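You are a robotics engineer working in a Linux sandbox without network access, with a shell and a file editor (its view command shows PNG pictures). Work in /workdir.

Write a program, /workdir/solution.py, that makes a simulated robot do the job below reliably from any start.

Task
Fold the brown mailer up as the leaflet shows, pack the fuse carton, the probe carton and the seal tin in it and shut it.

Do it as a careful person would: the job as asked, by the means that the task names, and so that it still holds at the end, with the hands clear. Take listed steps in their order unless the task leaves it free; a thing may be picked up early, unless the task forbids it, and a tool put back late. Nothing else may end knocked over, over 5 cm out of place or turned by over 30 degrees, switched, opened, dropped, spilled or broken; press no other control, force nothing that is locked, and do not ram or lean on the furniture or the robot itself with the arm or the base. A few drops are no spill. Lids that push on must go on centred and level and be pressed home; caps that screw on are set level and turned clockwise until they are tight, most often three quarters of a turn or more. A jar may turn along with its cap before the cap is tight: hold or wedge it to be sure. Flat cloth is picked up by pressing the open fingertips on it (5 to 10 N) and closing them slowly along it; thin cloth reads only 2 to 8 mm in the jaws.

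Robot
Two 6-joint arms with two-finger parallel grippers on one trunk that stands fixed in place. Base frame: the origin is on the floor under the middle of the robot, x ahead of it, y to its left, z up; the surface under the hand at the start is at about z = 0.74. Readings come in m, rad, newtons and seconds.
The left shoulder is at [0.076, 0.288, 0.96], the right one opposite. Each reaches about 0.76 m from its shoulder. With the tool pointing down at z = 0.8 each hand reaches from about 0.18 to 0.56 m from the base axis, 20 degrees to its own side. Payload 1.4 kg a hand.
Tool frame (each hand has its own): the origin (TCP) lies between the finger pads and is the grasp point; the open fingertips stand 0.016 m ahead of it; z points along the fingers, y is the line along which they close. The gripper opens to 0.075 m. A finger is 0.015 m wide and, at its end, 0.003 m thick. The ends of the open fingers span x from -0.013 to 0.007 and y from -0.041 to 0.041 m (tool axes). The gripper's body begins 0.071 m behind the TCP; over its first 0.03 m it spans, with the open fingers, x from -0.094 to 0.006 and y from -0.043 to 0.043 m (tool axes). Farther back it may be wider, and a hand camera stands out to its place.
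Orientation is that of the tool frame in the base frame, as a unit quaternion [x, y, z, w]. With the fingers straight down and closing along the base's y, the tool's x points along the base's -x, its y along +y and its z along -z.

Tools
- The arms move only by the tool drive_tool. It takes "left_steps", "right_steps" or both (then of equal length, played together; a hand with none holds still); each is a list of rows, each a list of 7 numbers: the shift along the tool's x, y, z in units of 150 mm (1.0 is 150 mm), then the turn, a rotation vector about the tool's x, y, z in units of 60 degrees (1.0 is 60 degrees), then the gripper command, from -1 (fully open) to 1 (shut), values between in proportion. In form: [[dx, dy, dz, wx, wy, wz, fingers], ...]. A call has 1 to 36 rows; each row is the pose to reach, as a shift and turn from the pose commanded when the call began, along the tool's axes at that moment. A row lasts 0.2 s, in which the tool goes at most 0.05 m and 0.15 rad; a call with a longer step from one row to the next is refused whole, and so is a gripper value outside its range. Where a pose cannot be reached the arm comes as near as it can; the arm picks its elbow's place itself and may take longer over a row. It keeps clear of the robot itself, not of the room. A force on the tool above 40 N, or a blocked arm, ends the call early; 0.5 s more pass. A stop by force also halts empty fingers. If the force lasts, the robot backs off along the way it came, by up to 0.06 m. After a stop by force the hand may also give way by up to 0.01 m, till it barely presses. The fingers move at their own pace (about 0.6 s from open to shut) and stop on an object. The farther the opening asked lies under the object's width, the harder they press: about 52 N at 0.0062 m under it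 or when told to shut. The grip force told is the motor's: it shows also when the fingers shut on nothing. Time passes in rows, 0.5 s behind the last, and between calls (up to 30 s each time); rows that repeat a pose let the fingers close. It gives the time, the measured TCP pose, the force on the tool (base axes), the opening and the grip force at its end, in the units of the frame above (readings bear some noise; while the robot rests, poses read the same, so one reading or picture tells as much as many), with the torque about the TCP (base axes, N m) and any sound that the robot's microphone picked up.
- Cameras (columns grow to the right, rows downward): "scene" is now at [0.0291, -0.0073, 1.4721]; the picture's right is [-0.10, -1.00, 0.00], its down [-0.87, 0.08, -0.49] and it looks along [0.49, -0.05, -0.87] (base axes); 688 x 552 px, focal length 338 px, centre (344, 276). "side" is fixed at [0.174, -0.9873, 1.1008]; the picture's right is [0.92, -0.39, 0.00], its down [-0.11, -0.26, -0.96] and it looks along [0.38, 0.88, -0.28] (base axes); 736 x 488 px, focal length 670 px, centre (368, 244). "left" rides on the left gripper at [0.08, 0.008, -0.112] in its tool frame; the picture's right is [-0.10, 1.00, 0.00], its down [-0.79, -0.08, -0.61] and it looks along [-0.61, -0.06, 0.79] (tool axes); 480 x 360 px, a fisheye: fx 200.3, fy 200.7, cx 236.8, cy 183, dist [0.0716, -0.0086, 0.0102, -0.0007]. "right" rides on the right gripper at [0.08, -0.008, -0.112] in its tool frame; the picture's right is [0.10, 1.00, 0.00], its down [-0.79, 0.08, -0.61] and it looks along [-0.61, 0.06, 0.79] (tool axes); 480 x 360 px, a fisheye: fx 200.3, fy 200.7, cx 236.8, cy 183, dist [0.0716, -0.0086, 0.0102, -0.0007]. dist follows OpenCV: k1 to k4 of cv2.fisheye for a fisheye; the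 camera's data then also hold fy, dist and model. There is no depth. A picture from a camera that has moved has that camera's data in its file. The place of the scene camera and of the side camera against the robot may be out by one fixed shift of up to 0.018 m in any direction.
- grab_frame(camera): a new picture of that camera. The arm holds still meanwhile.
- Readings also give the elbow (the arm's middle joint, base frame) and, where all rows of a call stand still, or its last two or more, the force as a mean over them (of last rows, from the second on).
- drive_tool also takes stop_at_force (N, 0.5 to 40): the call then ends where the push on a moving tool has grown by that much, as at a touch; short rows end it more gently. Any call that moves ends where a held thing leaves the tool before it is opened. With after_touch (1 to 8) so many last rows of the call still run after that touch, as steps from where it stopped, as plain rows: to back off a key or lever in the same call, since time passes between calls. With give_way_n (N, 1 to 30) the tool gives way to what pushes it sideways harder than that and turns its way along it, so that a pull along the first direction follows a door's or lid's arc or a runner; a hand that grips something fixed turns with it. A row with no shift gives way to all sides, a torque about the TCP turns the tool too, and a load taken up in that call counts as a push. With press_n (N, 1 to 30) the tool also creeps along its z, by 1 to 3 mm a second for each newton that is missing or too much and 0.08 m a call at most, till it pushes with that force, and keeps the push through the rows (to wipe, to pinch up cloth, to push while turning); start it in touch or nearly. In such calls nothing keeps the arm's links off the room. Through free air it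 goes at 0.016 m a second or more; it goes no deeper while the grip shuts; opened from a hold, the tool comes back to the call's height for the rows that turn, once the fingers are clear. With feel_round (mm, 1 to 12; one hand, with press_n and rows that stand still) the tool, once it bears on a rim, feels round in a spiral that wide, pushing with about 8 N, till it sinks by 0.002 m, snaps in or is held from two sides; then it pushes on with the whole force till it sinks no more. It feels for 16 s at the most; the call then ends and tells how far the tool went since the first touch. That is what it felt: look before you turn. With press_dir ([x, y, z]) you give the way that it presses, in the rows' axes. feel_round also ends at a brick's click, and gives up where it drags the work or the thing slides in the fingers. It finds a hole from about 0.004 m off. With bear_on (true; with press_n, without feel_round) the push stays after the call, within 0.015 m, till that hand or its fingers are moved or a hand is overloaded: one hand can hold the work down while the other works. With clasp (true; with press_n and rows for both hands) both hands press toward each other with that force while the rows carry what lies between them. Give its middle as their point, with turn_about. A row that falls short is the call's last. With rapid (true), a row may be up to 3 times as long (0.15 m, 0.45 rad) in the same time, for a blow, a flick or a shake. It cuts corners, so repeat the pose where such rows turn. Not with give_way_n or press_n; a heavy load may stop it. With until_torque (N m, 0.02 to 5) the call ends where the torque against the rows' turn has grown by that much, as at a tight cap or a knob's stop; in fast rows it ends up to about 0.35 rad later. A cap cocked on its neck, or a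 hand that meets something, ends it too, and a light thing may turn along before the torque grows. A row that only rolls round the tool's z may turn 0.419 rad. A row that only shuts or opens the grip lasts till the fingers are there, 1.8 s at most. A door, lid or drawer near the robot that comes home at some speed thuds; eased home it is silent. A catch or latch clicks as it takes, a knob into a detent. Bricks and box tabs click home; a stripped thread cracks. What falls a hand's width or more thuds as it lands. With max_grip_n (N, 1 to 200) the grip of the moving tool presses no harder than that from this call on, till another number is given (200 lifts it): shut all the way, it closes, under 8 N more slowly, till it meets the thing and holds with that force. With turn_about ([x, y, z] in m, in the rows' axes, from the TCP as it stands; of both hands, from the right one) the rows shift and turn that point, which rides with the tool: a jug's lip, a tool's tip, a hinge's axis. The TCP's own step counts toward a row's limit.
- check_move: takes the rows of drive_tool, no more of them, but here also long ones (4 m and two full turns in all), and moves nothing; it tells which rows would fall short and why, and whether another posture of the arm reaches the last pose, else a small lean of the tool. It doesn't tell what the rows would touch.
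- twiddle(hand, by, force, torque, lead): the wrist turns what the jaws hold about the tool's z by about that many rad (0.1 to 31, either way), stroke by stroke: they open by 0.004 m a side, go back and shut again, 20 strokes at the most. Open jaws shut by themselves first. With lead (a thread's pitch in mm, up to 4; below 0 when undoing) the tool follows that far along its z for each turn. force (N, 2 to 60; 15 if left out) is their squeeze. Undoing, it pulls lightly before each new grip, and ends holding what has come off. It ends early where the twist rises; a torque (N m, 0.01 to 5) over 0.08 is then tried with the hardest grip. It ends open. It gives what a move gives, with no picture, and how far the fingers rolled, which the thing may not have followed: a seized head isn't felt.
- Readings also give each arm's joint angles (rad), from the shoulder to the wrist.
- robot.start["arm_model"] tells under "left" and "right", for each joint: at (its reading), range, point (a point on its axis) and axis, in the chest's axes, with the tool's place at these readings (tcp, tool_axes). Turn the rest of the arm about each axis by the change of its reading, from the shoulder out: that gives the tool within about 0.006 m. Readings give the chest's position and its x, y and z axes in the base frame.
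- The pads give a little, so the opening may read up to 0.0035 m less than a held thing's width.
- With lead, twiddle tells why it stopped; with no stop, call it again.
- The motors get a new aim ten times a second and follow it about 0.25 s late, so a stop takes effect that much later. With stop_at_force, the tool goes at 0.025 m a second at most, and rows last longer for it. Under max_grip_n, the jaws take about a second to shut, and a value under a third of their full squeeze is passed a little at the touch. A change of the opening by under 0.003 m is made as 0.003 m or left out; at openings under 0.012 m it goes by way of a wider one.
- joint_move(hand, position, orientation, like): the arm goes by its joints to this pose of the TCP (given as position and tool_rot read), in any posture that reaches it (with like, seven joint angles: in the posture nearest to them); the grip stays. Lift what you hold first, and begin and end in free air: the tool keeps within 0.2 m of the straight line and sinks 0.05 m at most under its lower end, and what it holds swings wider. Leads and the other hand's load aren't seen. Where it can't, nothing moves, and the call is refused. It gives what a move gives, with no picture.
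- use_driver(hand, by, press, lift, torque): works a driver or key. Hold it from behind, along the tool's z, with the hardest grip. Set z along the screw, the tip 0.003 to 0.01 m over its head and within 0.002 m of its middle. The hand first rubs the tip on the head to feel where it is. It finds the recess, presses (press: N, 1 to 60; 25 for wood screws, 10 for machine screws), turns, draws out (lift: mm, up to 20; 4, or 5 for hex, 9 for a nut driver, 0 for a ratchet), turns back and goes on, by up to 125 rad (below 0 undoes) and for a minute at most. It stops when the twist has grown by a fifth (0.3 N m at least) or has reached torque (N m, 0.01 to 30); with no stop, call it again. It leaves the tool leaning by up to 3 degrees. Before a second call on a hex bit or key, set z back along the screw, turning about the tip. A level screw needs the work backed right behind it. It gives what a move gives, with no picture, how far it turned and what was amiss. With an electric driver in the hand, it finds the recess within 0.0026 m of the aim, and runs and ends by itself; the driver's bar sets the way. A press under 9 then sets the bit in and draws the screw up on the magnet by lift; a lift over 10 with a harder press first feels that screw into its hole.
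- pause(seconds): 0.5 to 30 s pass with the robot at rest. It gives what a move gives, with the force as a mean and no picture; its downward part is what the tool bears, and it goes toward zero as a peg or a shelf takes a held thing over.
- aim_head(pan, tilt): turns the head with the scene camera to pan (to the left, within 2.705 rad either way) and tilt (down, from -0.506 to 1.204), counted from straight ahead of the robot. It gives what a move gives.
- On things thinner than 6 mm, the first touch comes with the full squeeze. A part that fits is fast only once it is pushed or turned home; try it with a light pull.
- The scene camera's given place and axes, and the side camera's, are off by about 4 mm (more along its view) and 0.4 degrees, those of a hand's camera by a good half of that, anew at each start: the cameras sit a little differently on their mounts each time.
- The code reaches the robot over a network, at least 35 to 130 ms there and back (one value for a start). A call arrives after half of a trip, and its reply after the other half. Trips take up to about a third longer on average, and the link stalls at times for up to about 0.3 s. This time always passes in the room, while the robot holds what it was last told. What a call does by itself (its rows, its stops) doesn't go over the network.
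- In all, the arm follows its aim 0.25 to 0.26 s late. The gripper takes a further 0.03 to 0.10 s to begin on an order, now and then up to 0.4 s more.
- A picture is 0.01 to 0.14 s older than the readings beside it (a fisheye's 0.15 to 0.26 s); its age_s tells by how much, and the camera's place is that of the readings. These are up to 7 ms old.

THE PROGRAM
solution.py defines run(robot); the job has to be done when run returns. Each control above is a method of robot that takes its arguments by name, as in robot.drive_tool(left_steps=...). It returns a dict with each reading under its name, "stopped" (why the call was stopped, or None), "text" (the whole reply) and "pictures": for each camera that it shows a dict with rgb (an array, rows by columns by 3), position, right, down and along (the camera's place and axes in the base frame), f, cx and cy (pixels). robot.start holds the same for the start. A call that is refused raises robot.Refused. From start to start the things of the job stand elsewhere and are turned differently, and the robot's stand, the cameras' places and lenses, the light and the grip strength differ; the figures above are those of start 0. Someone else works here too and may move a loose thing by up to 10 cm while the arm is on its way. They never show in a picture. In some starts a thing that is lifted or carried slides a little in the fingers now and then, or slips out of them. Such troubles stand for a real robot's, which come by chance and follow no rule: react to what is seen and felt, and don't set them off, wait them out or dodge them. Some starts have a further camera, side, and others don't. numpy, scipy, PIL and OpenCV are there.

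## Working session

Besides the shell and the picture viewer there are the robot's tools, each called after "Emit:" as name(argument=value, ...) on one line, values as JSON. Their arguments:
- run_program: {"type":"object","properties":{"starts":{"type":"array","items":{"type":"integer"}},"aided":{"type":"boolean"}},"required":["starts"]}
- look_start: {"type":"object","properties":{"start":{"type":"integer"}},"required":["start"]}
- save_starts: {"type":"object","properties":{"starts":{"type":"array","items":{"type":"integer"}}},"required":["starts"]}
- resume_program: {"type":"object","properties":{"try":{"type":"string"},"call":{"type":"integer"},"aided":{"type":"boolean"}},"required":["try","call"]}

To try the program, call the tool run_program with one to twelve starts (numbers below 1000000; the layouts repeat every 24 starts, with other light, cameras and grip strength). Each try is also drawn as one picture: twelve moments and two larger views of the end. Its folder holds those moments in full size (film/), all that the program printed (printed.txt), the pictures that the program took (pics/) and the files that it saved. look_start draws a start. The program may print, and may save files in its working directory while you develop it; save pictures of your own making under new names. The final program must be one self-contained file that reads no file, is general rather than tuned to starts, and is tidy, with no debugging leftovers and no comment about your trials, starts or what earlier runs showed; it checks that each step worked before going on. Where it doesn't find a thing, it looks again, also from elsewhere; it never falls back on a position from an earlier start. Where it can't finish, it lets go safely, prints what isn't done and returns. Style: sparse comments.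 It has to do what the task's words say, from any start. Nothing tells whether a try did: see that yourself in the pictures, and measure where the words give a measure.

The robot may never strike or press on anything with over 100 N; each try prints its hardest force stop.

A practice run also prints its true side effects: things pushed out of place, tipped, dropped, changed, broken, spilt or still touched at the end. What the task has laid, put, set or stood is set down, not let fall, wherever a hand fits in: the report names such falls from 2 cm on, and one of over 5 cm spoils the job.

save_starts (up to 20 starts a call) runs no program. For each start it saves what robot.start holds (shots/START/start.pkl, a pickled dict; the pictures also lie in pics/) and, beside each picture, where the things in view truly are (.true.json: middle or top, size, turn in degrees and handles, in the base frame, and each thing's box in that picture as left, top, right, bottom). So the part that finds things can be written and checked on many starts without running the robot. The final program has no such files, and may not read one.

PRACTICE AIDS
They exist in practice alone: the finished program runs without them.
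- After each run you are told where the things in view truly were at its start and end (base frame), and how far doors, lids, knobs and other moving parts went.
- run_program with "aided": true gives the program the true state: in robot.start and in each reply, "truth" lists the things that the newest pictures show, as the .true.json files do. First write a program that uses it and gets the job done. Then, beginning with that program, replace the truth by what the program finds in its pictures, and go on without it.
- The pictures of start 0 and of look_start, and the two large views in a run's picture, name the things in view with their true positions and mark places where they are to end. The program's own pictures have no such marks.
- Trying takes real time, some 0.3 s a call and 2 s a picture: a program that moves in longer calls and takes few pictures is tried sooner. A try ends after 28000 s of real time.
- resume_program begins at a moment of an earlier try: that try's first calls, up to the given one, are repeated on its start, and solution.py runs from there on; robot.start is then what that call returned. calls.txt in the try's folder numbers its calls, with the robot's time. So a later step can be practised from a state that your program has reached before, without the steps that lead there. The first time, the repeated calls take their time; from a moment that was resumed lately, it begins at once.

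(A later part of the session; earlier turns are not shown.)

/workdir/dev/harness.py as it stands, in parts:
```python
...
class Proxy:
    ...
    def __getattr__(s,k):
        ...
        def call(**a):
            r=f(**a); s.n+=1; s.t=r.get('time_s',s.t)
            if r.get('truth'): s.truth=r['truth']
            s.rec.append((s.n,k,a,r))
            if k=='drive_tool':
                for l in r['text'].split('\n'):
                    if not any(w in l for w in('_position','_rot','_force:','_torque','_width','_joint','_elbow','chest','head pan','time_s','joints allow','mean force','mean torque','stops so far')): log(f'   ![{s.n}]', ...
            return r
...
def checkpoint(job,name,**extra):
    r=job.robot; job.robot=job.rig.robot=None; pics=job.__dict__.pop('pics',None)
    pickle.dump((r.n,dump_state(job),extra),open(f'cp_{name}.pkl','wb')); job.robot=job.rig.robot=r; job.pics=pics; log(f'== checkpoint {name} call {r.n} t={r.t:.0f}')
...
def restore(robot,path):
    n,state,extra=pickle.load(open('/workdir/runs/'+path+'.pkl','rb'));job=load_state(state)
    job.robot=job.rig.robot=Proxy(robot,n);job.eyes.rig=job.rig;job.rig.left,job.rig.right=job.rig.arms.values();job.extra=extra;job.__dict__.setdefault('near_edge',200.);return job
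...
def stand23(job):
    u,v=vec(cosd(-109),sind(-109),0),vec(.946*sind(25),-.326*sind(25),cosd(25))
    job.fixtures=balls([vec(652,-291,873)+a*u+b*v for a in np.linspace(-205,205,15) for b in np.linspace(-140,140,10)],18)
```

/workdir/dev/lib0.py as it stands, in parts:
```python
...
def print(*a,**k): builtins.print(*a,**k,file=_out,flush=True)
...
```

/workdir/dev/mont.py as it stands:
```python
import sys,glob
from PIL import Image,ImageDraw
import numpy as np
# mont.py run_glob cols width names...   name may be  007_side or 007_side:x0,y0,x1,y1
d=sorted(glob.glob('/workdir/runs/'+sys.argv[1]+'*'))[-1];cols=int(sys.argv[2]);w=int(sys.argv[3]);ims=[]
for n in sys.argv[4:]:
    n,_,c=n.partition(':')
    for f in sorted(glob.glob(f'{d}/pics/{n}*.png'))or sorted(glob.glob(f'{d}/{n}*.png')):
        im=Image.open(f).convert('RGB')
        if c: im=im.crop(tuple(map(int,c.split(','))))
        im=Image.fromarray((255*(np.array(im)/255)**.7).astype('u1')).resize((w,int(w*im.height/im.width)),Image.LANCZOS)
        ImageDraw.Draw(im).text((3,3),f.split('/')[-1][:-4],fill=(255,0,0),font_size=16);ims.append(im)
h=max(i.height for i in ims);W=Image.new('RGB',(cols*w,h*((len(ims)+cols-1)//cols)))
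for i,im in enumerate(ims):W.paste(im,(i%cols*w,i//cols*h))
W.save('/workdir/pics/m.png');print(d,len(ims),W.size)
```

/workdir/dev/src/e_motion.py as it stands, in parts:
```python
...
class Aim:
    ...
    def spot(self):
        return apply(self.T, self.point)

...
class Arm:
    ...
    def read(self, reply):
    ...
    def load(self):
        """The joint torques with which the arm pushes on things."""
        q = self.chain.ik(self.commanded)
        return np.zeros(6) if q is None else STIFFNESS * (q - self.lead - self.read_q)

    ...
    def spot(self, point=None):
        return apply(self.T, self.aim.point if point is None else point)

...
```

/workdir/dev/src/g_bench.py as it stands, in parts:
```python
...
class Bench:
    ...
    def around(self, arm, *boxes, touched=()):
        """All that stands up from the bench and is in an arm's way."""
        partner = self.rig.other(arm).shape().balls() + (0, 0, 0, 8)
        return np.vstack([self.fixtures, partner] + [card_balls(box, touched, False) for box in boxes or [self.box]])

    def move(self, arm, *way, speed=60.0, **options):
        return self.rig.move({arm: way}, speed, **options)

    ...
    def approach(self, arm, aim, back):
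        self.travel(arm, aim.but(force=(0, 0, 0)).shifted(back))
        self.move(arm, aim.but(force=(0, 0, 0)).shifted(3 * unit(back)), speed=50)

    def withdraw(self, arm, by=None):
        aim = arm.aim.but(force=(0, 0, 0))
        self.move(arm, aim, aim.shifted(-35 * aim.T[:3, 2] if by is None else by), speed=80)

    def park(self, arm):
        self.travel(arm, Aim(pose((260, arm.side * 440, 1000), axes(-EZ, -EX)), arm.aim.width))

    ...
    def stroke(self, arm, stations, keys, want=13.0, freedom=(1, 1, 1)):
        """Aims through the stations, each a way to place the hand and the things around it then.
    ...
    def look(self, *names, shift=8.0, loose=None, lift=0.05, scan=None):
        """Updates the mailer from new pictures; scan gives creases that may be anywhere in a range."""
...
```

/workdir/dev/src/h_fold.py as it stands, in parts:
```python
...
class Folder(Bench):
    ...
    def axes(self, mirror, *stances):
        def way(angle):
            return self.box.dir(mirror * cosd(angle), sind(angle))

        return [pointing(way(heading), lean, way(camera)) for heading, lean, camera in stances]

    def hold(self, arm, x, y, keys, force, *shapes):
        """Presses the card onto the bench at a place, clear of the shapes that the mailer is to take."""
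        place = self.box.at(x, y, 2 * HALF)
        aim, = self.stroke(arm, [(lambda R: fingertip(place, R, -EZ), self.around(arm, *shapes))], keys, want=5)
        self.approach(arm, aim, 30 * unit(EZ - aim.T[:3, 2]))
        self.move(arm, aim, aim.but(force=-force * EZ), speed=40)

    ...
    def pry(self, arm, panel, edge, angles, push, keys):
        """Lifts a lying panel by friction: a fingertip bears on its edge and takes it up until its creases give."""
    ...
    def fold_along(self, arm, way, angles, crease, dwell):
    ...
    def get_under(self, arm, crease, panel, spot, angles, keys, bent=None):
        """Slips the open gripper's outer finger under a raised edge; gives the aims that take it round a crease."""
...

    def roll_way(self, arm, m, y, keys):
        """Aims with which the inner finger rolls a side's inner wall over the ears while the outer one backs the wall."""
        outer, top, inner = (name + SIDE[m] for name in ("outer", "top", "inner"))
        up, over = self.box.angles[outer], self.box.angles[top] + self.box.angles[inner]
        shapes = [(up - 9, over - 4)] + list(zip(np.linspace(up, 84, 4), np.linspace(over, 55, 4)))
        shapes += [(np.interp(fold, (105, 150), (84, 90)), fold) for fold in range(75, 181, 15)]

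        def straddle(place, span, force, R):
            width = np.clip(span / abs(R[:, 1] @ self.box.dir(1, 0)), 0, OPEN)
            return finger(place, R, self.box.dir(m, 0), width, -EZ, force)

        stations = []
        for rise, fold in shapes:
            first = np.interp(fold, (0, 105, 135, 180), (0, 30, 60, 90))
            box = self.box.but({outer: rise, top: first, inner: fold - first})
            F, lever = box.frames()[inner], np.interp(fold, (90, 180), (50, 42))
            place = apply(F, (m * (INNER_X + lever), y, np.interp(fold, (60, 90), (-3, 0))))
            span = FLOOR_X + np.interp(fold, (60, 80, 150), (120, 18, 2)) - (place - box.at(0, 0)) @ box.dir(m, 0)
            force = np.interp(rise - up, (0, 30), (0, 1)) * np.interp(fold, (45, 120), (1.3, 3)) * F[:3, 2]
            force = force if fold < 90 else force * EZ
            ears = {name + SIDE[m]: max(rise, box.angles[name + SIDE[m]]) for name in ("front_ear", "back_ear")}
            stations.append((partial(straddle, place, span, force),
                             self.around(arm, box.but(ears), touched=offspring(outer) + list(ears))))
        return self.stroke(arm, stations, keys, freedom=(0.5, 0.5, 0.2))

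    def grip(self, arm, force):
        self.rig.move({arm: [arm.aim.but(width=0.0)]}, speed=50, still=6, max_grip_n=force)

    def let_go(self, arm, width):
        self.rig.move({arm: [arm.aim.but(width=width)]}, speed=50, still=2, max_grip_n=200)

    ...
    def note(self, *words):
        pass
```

```bash
cd /workdir; cat runs/026_start23/out.txt | cut -c1-200
```

```text
   stroke right room 12 bend 16 [(100, 45, 0), (134, 50, -7), (164, 57, -14)]
[123] under r at [  58.2 -115.4    5. ] off [-0.8  1.8  0.7] push [-0.3 -0.6  1.1] felt [-0.7 -0.4 -0.5] w 37.0
[123]     l at [27.6 29.3  5.4] off [6.6 4.3 2.4] push [ -2.   -1.1 -12.7] felt [  0.4   0.9 -14.7] w 0.0
[124] under box [443, -5, 741] -91.0 0 back=79 front=17 back_ear+=-1 lid=1 back_ear-=-1
[126] creased r at [ 60.  -22.9  38.9] off [ 1.  -0.9 -0.2] push [-1.6  6.6 -7.5] felt [ 0.2  5.6 -4.8] w 37.4
[126]     l at [32.1 28.1  5.8] off [11.1  3.1  2.8] push [ -4.2  -4.3 -11. ] felt [ -0.8  -1.4 -14.3] w 0.0
[127] creased box [444, -5, 741] -91.0 0 back=78 front=134 back_ear+=-1 lid=1 back_ear-=-1
[133] fit  m=0.95 n=302 [439.8  -3.2 740. ] -89.8 | true [444, -6, 741] -91.0 front=64~1(136) back=79~0(78)
== checkpoint front call 133 t=360
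[140] creased r at [ 62.9 -56.   23.9] off [  1.4 -13.  -10.3] push [-0.7 -1.6 -0.6] felt [-0.6  0.1 -0.4] w 0.0
[140]     l at [-13.9   1.6   5.3] off [1.1 1.6 2.3] push [  0.5   0.5 -12.6] felt [  1.2   1.9 -14.3] w 0.0
[141] creased box [446, -4, 741] -91.0 0 front_ear+=161 back=78 front=68 back_ear-=-1 front_ear-=-1 back_ear+=-1 lid=1
[146] fit  m=0.96 n=312 [441.9  -0.6 740. ] -90.0 | true [446, -4, 741] -91.0 front_ear+=79~4(95) front=68~1(68) back=78~0(78)
   stroke right room 8 bend 23 [(167, 59, -87), (131, 38, -102), (108, 29, -113)]
[149] creased r at [56.5 39.6 26.9] off [-5.   3.9 -1.9] push [-0.3  0.2  0.6] felt [-1.  -0.5  0.2] w 0.0
[149]     l at [-11.2  -0.6   5.3] off [1.2 1.5 2.3] push [  0.6   0.6 -12.9] felt [  1.6   0.9 -15. ] w 0.0
[150] creased box [446, -4, 741] -91.0 0 back_ear+=143 back=74 front=68 front_ear+=95 back_ear-=-1 front_ear-=-1 lid=1
[155] fit  m=0.95 n=326 [441.7  -1.6 740. ] -90.1 | true [446, -4, 741] -91.0 back_ear+=77~4(83) front=64~0(68) back=73~0(73)
[163] creased l at [-60.5 -59.2  23.5] off [  1.  -15.9 -10.9] push [-0.8 -1.5  0.7] felt [ 0.5 -0.9 -0.9] w 0.0
[163]     r at [16.1  3.2  4.9] off [1.1 3.2 1.9] push [ -0.7   0.2 -12.4] felt [ -1.4  -0.2 -13.8] w 0.0
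[164] creased box [446, -4, 741] -91.0 0 front_ear-=167 back=73 front=70 front_ear+=95 back_ear+=83 back_ear-=-1 lid=1
[169] fit  m=0.99 n=310 [442.3  -1.4 740. ] -90.0 | true [446, -4, 741] -91.0 front_ear-=79~4(98) front=70~1(70) back=73~0(73)
   stroke left room 10 bend 4 [(13, 59, -93), (49, 38, -78), (72, 29, -67)]
[172] creased l at [-59.3  40.6  28.1] off [ 2.2  2.5 -2.7] push [ 1.1  0.9 -0.4] felt [1.5 1.4 0.6] w 0.0
[172]     r at [16.3  2.5  5. ] off [1.  3.2 2. ] push [ -0.7   0.1 -12.6] felt [ -1.8   0.3 -14.7] w 0.0
[173] creased box [446, -4, 741] -91.0 0 back_ear-=141 back=73 front_ear-=98 front=70 front_ear+=95 back_ear+=83 lid=1
[178] fit  m=1.00 n=366 [441.7  -2.1 740. ] -89.9 | true [446, -4, 741] -91.0 back_ear-=79~2(83) front=67~0(70) back=73~0(73)
[182] fit  m=0.94 n=215 [442.3  -1.  740. ] -90.0 | true [446, -4, 741] -91.0 front=64~2(nan) back=74~0(nan)
== checkpoint ears call 182 t=471
[190] pry in r at [236.   -3.7   0.3] off [-0.2 -3.7 -0.2] push [-4.5  0.8 -4. ] felt [-4.7 -0.3 -3.2] w 31.6
[190]     l at [-17.2   1.4   5.2] off [2.8 1.4 2.2] push [  3.7   0.3 -15.7] felt [  4.6   1.3 -17.6] w 0.0
[191] pry in box [446, -4, 741] -91.0 0 back=73 front=70 front_ear-=98 back_ear-=83 front_ear+=95 back_ear+=83
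[192] pry up r at [214.9  -3.1  52.3] off [2.1 0.6 0.3] push [-7.9 -0.1 -6.2] felt [-7.3 -0.1 -5.1] w 29.6
[192]     l at [-17.2   1.4   5.2] off [2.8 1.4 2.2] push [  3.7   0.3 -15.7] felt [  4.9   0.2 -17.2] w 0.0
[193] pry up box [446, -4, 741] -91.0 0 inner+=36 top+=14 back=73 front=70 front_ear-=98 back_ear-=83 back_ear+=83 front_ear+=95
[198] fit  m=0.94 n=312 [442.   -1.2 740. ] -90.1 | true [446, -4, 741] -91.0 inner+=14~1(13) outer+=0~1(0)
== checkpoint pryside call 198 t=497
   stroke right room 13 bend 9 [(173, 54, -90), (164, 50, -93), (150, 38, -89)]
[201] under r at [223.3  -0.4   4.4] off [-0.  -0.4  0.2] push [-0.2 -0.2 -0.6] felt [-1.2 -0.3  0.3] w 34.8
[201]     l at [-17.2   1.1   5.2] off [3.  0.8 2.2] push [ -0.    0.3 -15.8] felt [  1.3   0.9 -17.2] w 0.0
[202] under box [446, -4, 741] -91.0 0 inner+=13 back=73 front=70 front_ear-=98 back_ear-=83 front_ear+=95 back_ear+=83
[203] creased r at [ 63.4  -0.4 114.2] off [-2.6 -0.4  0.7] push [-0.8 -0.1 -1. ] felt [-1.2  1.7 -0.5] w 34.8
[203]     l at [-17.2   1.1   5.2] off [3.  0.8 2.2] push [ -0.    0.3 -15.8] felt [  2.3   0.9 -18.3] w 0.0
[204] creased box [446, -4, 741] -91.0 0 inner+=27 top+=10 back=73 front=70 front_ear-=98 back_ear-=83 outer+=92 front_ear+=95 back_ear+=94
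[209] fit  m=0.75 n=422 [443.5  -0.8 740. ] -89.5 | true [446, -4, 741] -91.0 outer+=47~0(49) inner+=1~4(16)
== checkpoint lifted call 209 t=518
   stroke right room 12 bend 8 [(156, 48, -89), (129, 31, -90), (137, 23, -90), (92, 27, -90)]
[212] roll r at [ 72.1  -4.5 109.9] off [ 2.5  0.5 -2.1] push [-1.6  0.  -1.8] felt [-2.2  1.4 -0.3] w 73.8
[212]     l at [-16.8  -0.2   5.2] off [3.  0.8 2.2] push [ -0.2   0.1 -15.6] felt [  2.2   0.6 -18. ] w 0.0
[213] roll box [446, -4, 741] -91.0 0 inner+=25 top+=9 back=73 outer+=92 front=70 front_ear-=98 back_ear-=83 front_ear+=95 back_ear+=96
[214] roll r at [53.3 -3.3 83.6] off [-0.3  1.7  1.3] push [-0.3  0.1 -2.9] felt [-0.3  2.1 -2.5] w 63.2
[214]     l at [-16.8  -0.2   5.1] off [3.  0.8 2.1] push [ -0.2   0.1 -15.5] felt [  0.5  -0.  -17.4] w 0.0
[215] roll box [446, -4, 741] -91.0 0 top+=27 inner+=46 outer+=94 front_ear+=103 back_ear+=104 back=73 front=70 front_ear-=98 back_ear-=83
[216] roll r at [54.2 -2.3 60. ] off [-1.3  2.7  5. ] push [-0.2 -0.1 -4. ] felt [-0.1  0.9 -3.9] w 53.6
[216]     l at [-16.8  -0.2   5.1] off [3.  0.8 2.1] push [ -0.2   0.1 -15.5] felt [  1.4  -0.6 -18.1] w 0.0
[217] roll box [446, -4, 741] -91.0 0 top+=30 inner+=80 outer+=94 back_ear+=101 front_ear+=101 back=73 front=70 front_ear-=98 back_ear-=83
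[218] roll r at [63.7 -2.  56.2] off [-4.7  3.  22.3] push [ -2.5   3.7 -12.5] felt [ -4.6   2.7 -12.5] w 34.8
[218]     l at [-16.9  -0.1   5.1] off [2.9 0.9 2.1] push [ -0.2   0.1 -15.6] felt [  0.8   1.  -17.5] w 0.0
[219] roll box [446, -4, 741] -91.0 0 top+=20 inner+=102 outer+=92 back_ear+=95 front_ear+=95 back=72 front=70 front_ear-=98 back_ear-=83
[220] roll r at [76.7 -2.  54.5] off [-13.4   3.   27. ] push [  0.3   5.1 -10.9] felt [ -4.1   3.4 -11.1] w 31.6
[220]     l at [-16.9  -0.1   5.1] off [2.9 0.9 2.1] push [ -0.2   0.1 -15.6] felt [  2.1   0.5 -16.5] w 0.0
[221] roll box [446, -4, 741] -91.0 0 top+=17 inner+=109 outer+=91 front_ear+=92 back_ear+=93 back=72 front=70 front_ear-=98 back_ear-=83
```

```bash
cd /workdir; cat runs/015*/out.txt | cut -c1-170 | tail -42; python3 - <<'E'
import json,glob
f=glob.glob('/workdir/shots/23/pics/*scene*.true.json')[0]
for t in json.load(open(f))['things']:
    if 'now' in t: print(json.dumps(t)[:420]);break
E
```

```text
   ![80] right hand out of reach, approached as far as the arm can: row 14 (row 14: the arm would meet the robot's body; short by 0.013 m and 0.035 rad)
[84] free box [389, 22, 741] -112.0 0 inner+=1 top+=13 outer+=42
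   ![85] right hand out of reach, approached as far as the arm can: row 1 (row 1: the arm would meet the robot's body; short by 0.011 m and 0.035 rad)
[86]  r at [252.6   2.4  70.9] off [0. 0. 0.] push [-0.1  0.8 -0.9] felt [ 0.2  0.6 -1. ] w 0.0
[87] 90 box [389, 22, 741] -112.0 0 inner+=1 top+=13 outer+=42
[89] back box [389, 22, 741] -112.0 0 top+=12 outer+=42 inner+=1
[90]  r at [102.9  -6.1  59.1] off [ 0.5 -6.1  2.6] push [ 0.2  0.5 -1.2] felt [-0.6  0.2  1.2] w 0.0
[91] 90 box [389, 22, 741] -112.0 0 top+=12 outer+=86 inner+=1
[93] back box [389, 22, 741] -112.0 0 top+=12 outer+=43 inner+=1
[94]  r at [102.6  -6.6  59. ] off [ 0.2 -6.6  2.5] push [ 0.3  0.9 -0.7] felt [-1.5  0.2  0. ] w 0.0
[95] 90 box [389, 22, 741] -112.0 0 top+=12 outer+=86 inner+=1
[98] back box [389, 23, 741] -112.0 0 top+=12 outer+=47 inner+=1
[99]  r at [66.6 -5.5 50.7] off [ 0.4 -5.5  4.5] push [-2.1  0.9 -3.5] felt [-1.7  0.8 -0.6] w 0.0
[100] 130 box [389, 23, 741] -112.0 0 top+=12 outer+=124 inner+=1
[102] back box [389, 23, 741] -112.0 0 top+=12 outer+=61 inner+=1
[103]  r at [66.4 -4.2 51.4] off [ 0.3 -4.2  5.1] push [-2.   0.7 -3.4] felt [-2.   0.4 -0.9] w 0.0
[104] 130 box [389, 23, 741] -112.0 0 top+=12 outer+=124 inner+=1
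[107] back box [389, 23, 741] -112.0 0 outer+=72 top+=12 inner+=1
[108]  r at [53.8 -6.2 40.8] off [ 3.5 -6.2 12.4] push [-4.7  0.8 -8.6] felt [-5.  -0.1 -5. ] w 0.0
[109] 155 box [389, 23, 741] -112.0 0 top+=12 outer+=141 inner+=1
[111] back box [389, 23, 741] -112.0 0 outer+=78 top+=12 inner+=1
[112]  r at [53.6 -5.8 39.8] off [ 8.7 -5.8 24.9] push [ -8.5   0.7 -15.6] felt [-10.1   1.9 -12.6] w 0.0
[113] 170 box [389, 23, 741] -112.0 0 top+=12 outer+=142 inner+=1
[115] back box [389, 23, 741] -112.0 0 outer+=81 top+=12 inner+=1
[116]  r at [51.4 -4.7 41.4] off [ 8.1 -4.7 37.8] push [ -9.5   0.6 -19.7] felt [ -9.7   0.1 -16.8] w 0.0
[117] 182 box [389, 23, 741] -112.0 0 top+=12 outer+=142 inner+=1
[119] back box [389, 23, 741] -112.0 0 outer+=83 top+=12 inner+=1
[121] later box [389, 23, 741] -112.0 0 outer+=83 top+=12 inner+=1
== checkpoint up call 121 t=306
{"name": "brown mailer left front ear", "centre": [0.311, -0.047, 0.741], "handles": [[0.289, -0.044, 0.741]], "moves": "turns", "axis": [-0.03, 1.0, 0.0], "pivot": [0.339, -0.048, 0.741], "now": -0.0, "shut_open": [90.0, 0.0], "box": [339, 310, 361, 330]}
```

```bash
cd /workdir; ls runs/026_start23/ runs/026_start23/pics | grep png | tr '\n' ' '; python3 dev/mont.py 026 3 620 fit_133_scene:400,250,1000,700 fit_133_right fit_146_right fit_209_right fit_209_scene:400,250,1000,700 film/11:200,130,520,370
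```

```text
film.png fit_133_right.png fit_133_scene.png fit_146_right.png fit_146_scene.png fit_155_right.png fit_155_scene.png fit_169_left.png fit_169_scene.png fit_178_left.png fit_178_scene.png fit_182_scene.png fit_198_right.png fit_198_scene.png fit_209_right.png fit_209_scene.png 150_scene.png 158_right.png 161_right.png 168_scene.png 169_right.png 177_right.png 182_scene.png 183_right.png 187_right.png 191_scene.png 192_right.png 202_left.png 206_scene.png 207_left.png 211_left.png 215_scene.png 216_left.png 220_scene.png 229_right.png 231_right.png 236_scene.png 237_right.png 241_right.png 243_right.png 247_scene.png 248_right.png 252_right.png 254_right.png 256_right.png 258_right.png 260_right.png /workdir/runs/026_start23 6 (1860, 930)
```

View /workdir/pics/m.png

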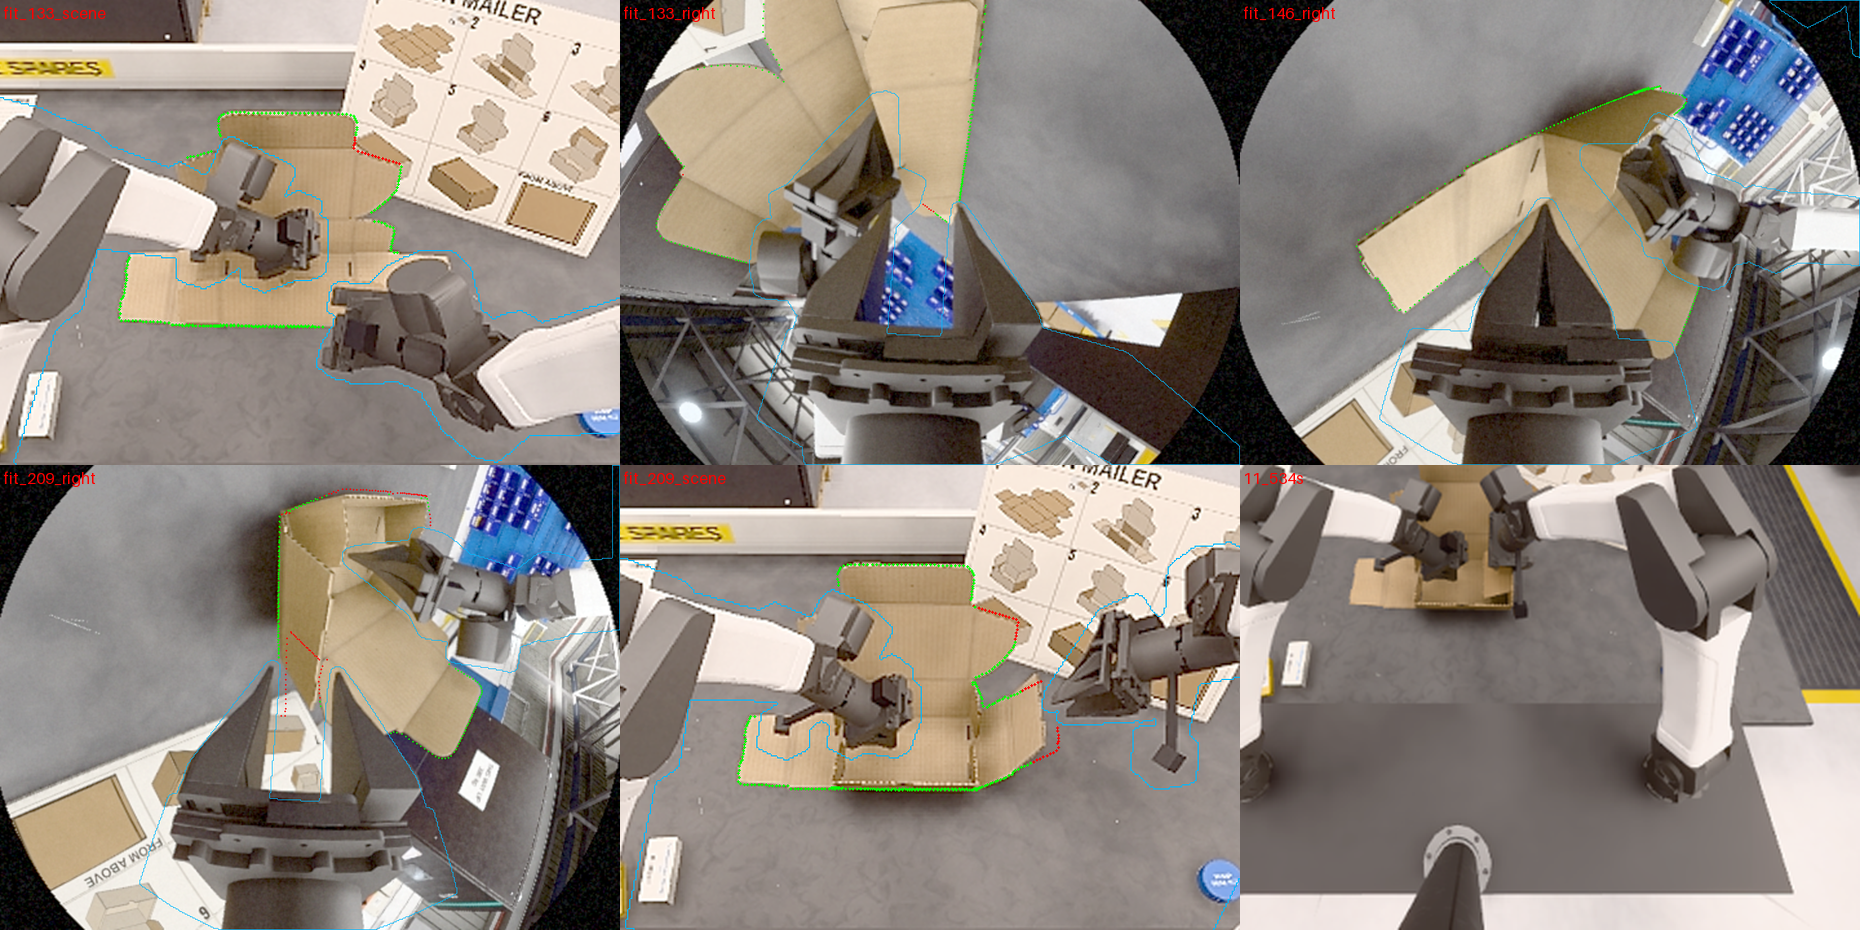

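```bash
cd /workdir
python3 - <<'E'
s=open('dev/src/h_fold.py').read()
s=s.replace('''    def roll_way(''','''    def right_wall(self, arm, m, wall, keys):
        """Takes an ear in the jaws and draws its wall upright by it."""
        ear, side = wall + "_ear" + SIDE[m], 1 if wall == "back" else -1
        stations = []
        for a in np.linspace(self.box.angles[wall], 94, 4):
            box = self.box.but({wall: a, ear: 90})
            force = -side * box.dir(0, 0.08 * max(a - 70, 0))
            stations.append((partial(aim_at, box.on(ear, m * 128, side * 108, HALF), width=0.0, point=(-3, 0, 8), force=force),
                             self.around(arm, box, touched=[ear, "front_ear" + SIDE[m], "back_ear" + SIDE[m]])))
        way = self.stroke(arm, stations, keys, 8, (0.5, 0.5, 0.1))
        self.approach(arm, way[0].but(width=36.0), 35 * EZ)
        self.grip(arm, 15)
        self.move(arm, *way[1:], speed=25, still=3)
        self.note("righted", arm)
        self.box = self.box.but({wall: 81, ear: 88})
        self.move(arm, arm.aim.but(force=(0, 0, 0)), still=0)
        self.let_go(arm, 30.0)
        self.withdraw(arm, 45 * EZ)

    def roll_way(''')
open('dev/src/h_fold.py','w').write(s)
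E
cat > solution.py <<'E'
exec(open('/workdir/dev/harness.py').read())
def run(robot):
    job=restore(robot,'026_start23/cp_ears'); rig=job.rig; L,R=rig.left,rig.right; stand23(job)
    job.box=job.box.but({'front':70,'front_ear+':95,'front_ear-':98,'back_ear+':83,'back_ear-':83})
    m,arm,tag=1,R,'+'
    job.hold(L,-20,0,job.axes(1,(2,40,181)),15,job.box,job.box.but({'outer+':100,'inner+':80}))
    job.right_wall(R,1,'back',job.axes(1,(90,40,-90)))
    job.right_wall(R,1,'front',job.axes(1,(90,20,-90))); job.note('after',R)
    job.pry(R,'inner+',(EDGE_X,0),{'inner+':50},9,job.axes(1,(104,21,-90),(79,20,-90)))
    job.withdraw(R,job.box.dir(40,0,10)); job.look('scene','right',scan={'inner+':(0,40)},loose={'outer+':3,'front':3,'back':3}); checkpoint(job,'pryside')
    angles=np.linspace(job.box.angles['outer+'],88,10)
    way=job.get_under(R,'outer+','inner+',(222,0),angles,job.axes(1,(173,54,-90),(164,50,-93),(150,38,-89)),{'inner+':28,'top+':8})
    job.fold_along(R,way,angles,'outer+',3)
    job.look('scene','right',loose={'outer+':5,'inner+':5}); checkpoint(job,'lifted')
    way=job.roll_way(R,1,-5,job.axes(1,(156,48,-89),(129,31,-90),(137,23,-90),(92,27,-90)))
    job.approach(R,way[0],job.box.dir(25,0,10))
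    for a,b in((0,7),(7,9),(9,10),(10,11),(11,12),(12,13)):
        job.move(R,*way[a:b],speed=40,still=4); job.note('roll',R)
        if b==9: checkpoint(job,'half',way=way)
        assert np.linalg.norm(R.spot()-R.aim.spot())<35
    job.grip(R,60); job.note('squeezed',R); job.let_go(R,40); job.note('let go',R)
    job.box=job.box.but({'outer+':90,'top+':90,'inner+':90})
    job.withdraw(R,job.box.dir(0,-15,70)); job.park(R); job.note('end'); checkpoint(job,'side1')
E
sed -i 's/checkpoint(job,.half.,way=way)/checkpoint(job,"half")/' solution.py
cd dev; DOG=200 timeout 220 python3 mock.py 23 | tail -1; grep stroke /tmp/mock/out.txt
```

```text
 cpu 4.8742101192474365
   stroke right room 8 bend 7 [(90, 40, -90)]
   stroke right room 13 bend 11 [(173, 54, -90), (164, 50, -93), (150, 38, -89)]
   stroke right room 13 bend 24 [(156, 48, -89), (129, 31, -90), (137, 23, -90), (92, 27, -90)]
```

Emit:
resume_program(try="026_start23", call=182, aided=true)

```text
start 23: the program ran to its end; ended at 578 s after 65 calls; force stops 0; side effects: spares box is still touched; picture: runs/027_start23/film.png
truly, at the start (base frame, m): brown mailer middle [0.431, 0.051, 0.741], turned 2.0 degrees; fuse carton middle [0.232, 0.382, 0.748], turned 14.0 degrees; brown mailer inside top [0.431, 0.055, 0.743], turned 2.0 degrees; probe carton middle [0.26, 0.316, 0.75], turned -177.0 degrees; seal tin middle [0.248, -0.416, 0.748], turned -86.0 degrees; brown mailer left front ear middle [0.311, -0.047, 0.741], turned to -0.0 degrees (shut 90.0, open 0.0); brown mailer left lid wing middle [0.313, 0.237, 0.741], turned to 0.0 degrees (shut 90.0, open 0.0); brown mailer left back ear middle [0.305, 0.141, 0.741], turned to 0.0 degrees (shut 90.0, open 0.0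); brown mailer left wall top middle [0.261, 0.046, 0.741], turned to 0.0 degrees (shut 90.0, open 0.0); brown mailer left inner wall middle [0.224, 0.045, 0.741], turned to 0.0 degrees (shut 90.0, open 0.0); brown mailer left outer wall middle [0.298, 0.047, 0.741], turned to 0.0 degrees (shut 90.0, open 0.0); brown mailer lid middle [0.425, 0.24, 0.741], turned to -0.0 degrees (shut 90.0, open 0.0); brown mailer front wall middle [0.433, -0.045, 0.741], turned to 0.0 degrees (shut 90.0, open 0.0); brown mailer back wall middle [0.428, 0.146, 0.741], turned to -0.0 degrees (shut 90.0, open 0.0); brown mailer tuck flap middle [0.423, 0.33, 0.741], turned to -0.0 degrees (shut 90.0, open 0.0); brown mailer right lid wing middle [0.538, 0.244, 0.741], turned to 0.0 degrees (shut 90.0, open 0.0)
truly, at the end (base frame, m): brown mailer middle [0.447, -0.004, 0.741], turned -91.0 degrees; fuse carton middle [0.232, 0.382, 0.748], turned 14.0 degrees; brown mailer inside top [0.451, -0.004, 0.743], turned -91.0 degrees; probe carton middle [0.26, 0.316, 0.75], turned -177.0 degrees; seal tin middle [0.248, -0.416, 0.748], turned -86.0 degrees; brown mailer back wall middle [0.514, -0.005, 0.775], turned to 79.3 degrees (shut 90.0, open 0.0); brown mailer front wall middle [0.38, -0.003, 0.775], turned to 81.6 degrees (shut 90.0, open 0.0); brown mailer left front ear middle [0.409, 0.087, 0.778], turned to 98.0 degrees (shut 90.0, open 0.0); brown mailer left back ear middle [0.489, 0.094, 0.779], turned to 82.6 degrees (shut 90.0, open 0.0); brown mailer left outer wall middle [0.449, 0.128, 0.742], turned to 0.0 degrees (shut 90.0, open 0.0); brown mailer right front ear middle [0.406, -0.099, 0.778], turned to 89.6 degrees (shut 90.0, open 0.0); brown mailer right back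 ear middle [0.486, -0.103, 0.779], turned to 83.4 degrees (shut 90.0, open 0.0); brown mailer lid middle [0.531, -0.006, 0.867], turned to 0.8 degrees (shut 90.0, open 0.0); brown mailer left wall top middle [0.449, 0.166, 0.742], turned to -0.0 degrees (shut 90.0, open 0.0); brown mailer right outer wall middle [0.445, -0.124, 0.768], turned to 51.0 degrees (shut 90.0, open 0.0); brown mailer right inner wall middle [0.445, -0.119, 0.819], turned to 71.6 degrees (shut 90.0, open 0.0)
truly, parts that move: brown mailer left front ear turns from 90 (shut) to 0 (open) degrees: -0 at the start, -4.1 to 166.8 on the way, 98 at the end; brown mailer left lid wing turns from 90 (shut) to 0 (open) degrees: 0 at the start, 0 to 0 on the way, 0 at the end; brown mailer left back ear turns from 90 (shut) to 0 (open) degrees: 0 at the start, -1.1 to 141.5 on the way, 82.6 at the end; brown mailer left wall top turns from 90 (shut) to 0 (open) degrees: 0 at the start, 0 to 0 on the way, -0 at the end; brown mailer left inner wall turns from 90 (shut) to 0 (open) degrees: 0 at the start, 0 to 0 on the way, -0 at the end; brown mailer left outer wall turns from 90 (shut) to 0 (open) degrees: 0 at the start, 0 to 0 on the way, 0 at the end; brown mailer lid turns from 90 (shut) to 0 (open) degrees: -0 at the start, -0 to 1.2 on the way, 0.8 at the end; brown mailer front wall turns from 90 (shut) to 0 (open) degrees: 0 at the start, 0 to 136.5 on the way, 81.6 at the end
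```

```bash
cd /workdir; cat runs/027_start23/out.txt | grep -v "\]     l at" | cut -c1-200
```

```text
   stroke right room 8 bend 7 [(90, 40, -90)]
[189] righted r at [94.3 38.  55. ] off [-0.7 12.7  9.4] push [ 0.2 -5.7  0.3] felt [-0.2 -4.1 -0.9] w 2.4
[190] righted box [446, -4, 741] -91.0 0 back_ear+=90 back=76 front_ear+=95 front=70 front_ear-=98 back_ear-=83
[197] righted r at [ 96.2 -35.   50.2] off [ 1.2 -9.6  4.6] push [-0.6  4.9 -4.3] felt [-0.9  4.7 -3.1] w 2.6
[198] righted box [446, -4, 741] -91.0 0 front_ear+=91 front=83 front_ear-=98 back=76 back_ear-=83 back_ear+=83
[201] after r at [ 95.3 -25.   91.7] off [0.3 0.3 1.1] push [-0.2  0.7 -0.8] felt [-0.   0.2  1. ] w 29.6
[202] after box [446, -4, 741] -91.0 0 front_ear+=91 front=82 front_ear-=98 back=76 back_ear-=83 back_ear+=83
[207] pry in r at [237.2  -1.8   0.2] off [ 1.  -1.8 -0.3] push [-4.8  1.1 -4.4] felt [-5.1  0.6 -3.5] w 29.8
[208] pry in box [446, -4, 741] -91.0 0 front=82 front_ear-=98 back=76 back_ear-=83 front_ear+=91 back_ear+=83
[209] pry up r at [213.6  -1.5  53.4] off [-0.4  0.3  1.5] push [-7.5  0.2 -7.1] felt [-6.7  0.2 -4.6] w 30.2
[210] pry up box [446, -4, 741] -91.0 0 inner+=38 top+=13 front=82 front_ear-=98 back=76 back_ear-=83 back_ear+=83 front_ear+=91
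[215] fit  m=0.97 n=318 [441.9  -1.7 740. ] -90.1 | true [446, -4, 741] -91.0 inner+=13~1(14) outer+=1~1(nan) front=81~3(82) back=77~0(76)
== checkpoint pryside call 215 t=528
[218] under r at [223.9   0.1   4. ] off [ 0.5  0.1 -0.1] push [-0.2  0.3 -0.2] felt [-1.1 -0.5  1.2] w 35.6
[219] under box [446, -4, 741] -91.0 0 inner+=14 top+=-1 front=82 front_ear-=98 back=76 back_ear-=83 front_ear+=91 back_ear+=83
[220] creased r at [ 72.5  -0.4 118.7] off [-1.5 -0.4  1.2] push [-0.8 -0.6 -0.4] felt [-1.4  1.1 -0.2] w 35.6
[221] creased box [446, -4, 741] -91.0 0 inner+=26 front=82 front_ear-=98 back=76 top+=7 back_ear-=83 outer+=88 front_ear+=91 back_ear+=89
[226] fit  m=0.96 n=407 [442.9  -1.4 740. ] -89.8 | true [446, -4, 741] -91.0 outer+=45~0(nan) inner+=23~1(16)
== checkpoint lifted call 226 t=549
[229] roll r at [54.4 -4.6 80.7] off [ 0.8  0.4 -1.6] push [-0.1  0.1 -1.8] felt [-1.6  2.3 -2.8] w 64.0
[230] roll box [446, -4, 741] -91.0 0 top+=26 inner+=55 outer+=91 front_ear+=98 back_ear+=94 front=82 front_ear-=98 back=75 back_ear-=83
[231] roll r at [55.3 -5.1 52.9] off [-0.2 -0.1 -2.2] push [ 0.4 -0.2 -1.7] felt [-0.2  0.3 -2.2] w 54.0
[232] roll box [446, -4, 741] -91.0 0 top+=26 inner+=96 outer+=89 front_ear+=95 back_ear+=89 front=82 front_ear-=98 back=75 back_ear-=83
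== checkpoint half call 232 t=561
[233] roll r at [57.  -6.1 41.1] off [-3.3 -1.1 -1.7] push [ 1.  -0.2 -1.7] felt [ 0.6 -1.8 -2.1] w 45.2
[234] roll box [446, -4, 741] -91.0 0 inner+=110 outer+=89 top+=23 front_ear+=92 back_ear+=89 front=82 front_ear-=98 back=75 back_ear-=83
[235] roll r at [65.  -6.5 37.4] off [-3.4 -1.5  3.5] push [ 0.1  0.9 -4.3] felt [-0.7  0.7 -4.6] w 36.0
[236] roll box [446, -4, 741] -91.0 0 inner+=114 outer+=90 top+=28 front_ear+=92 back_ear+=89 front=82 front_ear-=98 back=76 back_ear-=83
[237] roll r at [75.7 -5.9 35.1] off [-3.3 -0.9  5.9] push [ 0.1  1.1 -3.4] felt [ 0.4 -0.8 -1.4] w 27.0
[238] roll box [446, -4, 741] -91.0 0 inner+=118 outer+=90 top+=34 front_ear+=90 back_ear+=90 front=82 back=76 front_ear-=98 back_ear-=83
[239] roll r at [83.9 -5.9 33.1] off [-6.2 -0.9  5.6] push [ 0.5  1.2 -2.3] felt [ 1.2 -0.9 -1.5] w 20.0
[240] roll box [446, -4, 741] -91.0 0 inner+=119 outer+=90 top+=42 front_ear+=90 back_ear+=90 front=82 back=77 front_ear-=98 back_ear-=83
[241] squeezed r at [90.4 -5.7 32.6] off [ 0.3 -0.7  5.1] push [-0.7  1.2 -3.2] felt [ 0.4  0.7 -1.5] w 8.8
[242] squeezed box [446, -4, 741] -91.0 0 inner+=124 outer+=90 top+=53 front_ear+=90 back_ear+=90 back=79 front=82 front_ear-=98 back_ear-=83
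[243] let go r at [81.8 -3.3 35.1] off [-8.3  1.7  7.6] push [ 0.8  0.6 -2.3] felt [ 0.8  0.4 -1.8] w 39.8
[244] let go box [447, -4, 741] -91.0 0 inner+=112 outer+=89 top+=34 front_ear+=90 back_ear+=89 back=80 front=82 front_ear-=98 back_ear-=83
[247] end box [447, -4, 741] -91.0 0 back=79 front=82 front_ear-=98 back_ear-=83 front_ear+=90 back_ear+=83 lid=1 outer+=51 inner+=72
== checkpoint side1 call 247 t=578
```

```bash
cd /workdir
python3 - <<'E'
s=open('dev/src/h_fold.py').read()
s=s.replace("first = np.interp(fold, (0, 105, 135, 180), (0, 30, 60, 90))","first = np.interp(fold, (0, 25, 110, 180), (0, 5, 80, 90))")
s=s.replace("np.interp(fold, (90, 180), (50, 42))","np.interp(fold, (105, 180), (18, 36))")
s=s.replace("np.interp(fold, (45, 120), (1.3, 3))","np.interp(fold, (25, 55, 110, 150), (2.5, 4, 5.5, 5))")
s=s.replace("np.interp(fold, (60, 80, 150), (120, 18, 2))","np.interp(fold, (60, 90, 150), (90, 18, 2))")
s=s.replace("np.linspace(up, 84, 4)","np.linspace(up, 88, 4)").replace("(105, 150), (84, 90)","(105, 150), (87, 90)")
open('dev/src/h_fold.py','w').write(s)
s=open('dev/harness.py').read()
s=s.replace("if k=='drive_tool':","if k in('drive_tool','pause'):")
open('dev/harness.py','w').write(s)
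E
cat > solution.py <<'E'
exec(open('/workdir/dev/harness.py').read())
def run(robot):
    job=restore(robot,'027_start23/cp_lifted'); rig=job.rig; L,R=rig.left,rig.right; stand23(job)
    job.box=job.box.but({'inner+':16})
    way=job.roll_way(R,1,-5,job.axes(1,(156,48,-89),(129,31,-90),(137,23,-90),(92,27,-90)))
    job.approach(R,way[0],job.box.dir(25,0,10))
    for a,b in((0,5),(5,7),(7,9),(9,11),(11,13)):
        job.move(R,*way[a:b],speed=40,still=3); job.note('roll',R)
    job.grip(R,50); job.note('squeezed',R); checkpoint(job,'squeezed')
    for f in (10,20):
        job.move(R,R.aim.but(width=12.,force=-f*EZ),speed=30,still=4); job.note('dragged',R)
        job.grip(R,50); job.note('squeezed',R)
    job.move(R,R.aim.but(force=(0,0,0))); job.let_go(R,40); job.note('let go',R)
E
cd dev; DOG=200 timeout 220 python3 mock.py 23 | tail -1; grep stroke /tmp/mock/out.txt
```

```text
 cpu 0.8248326778411865
   stroke right room 13 bend 30 [(156, 48, -89), (129, 31, -90), (137, 23, -90), (92, 27, -90)]
```

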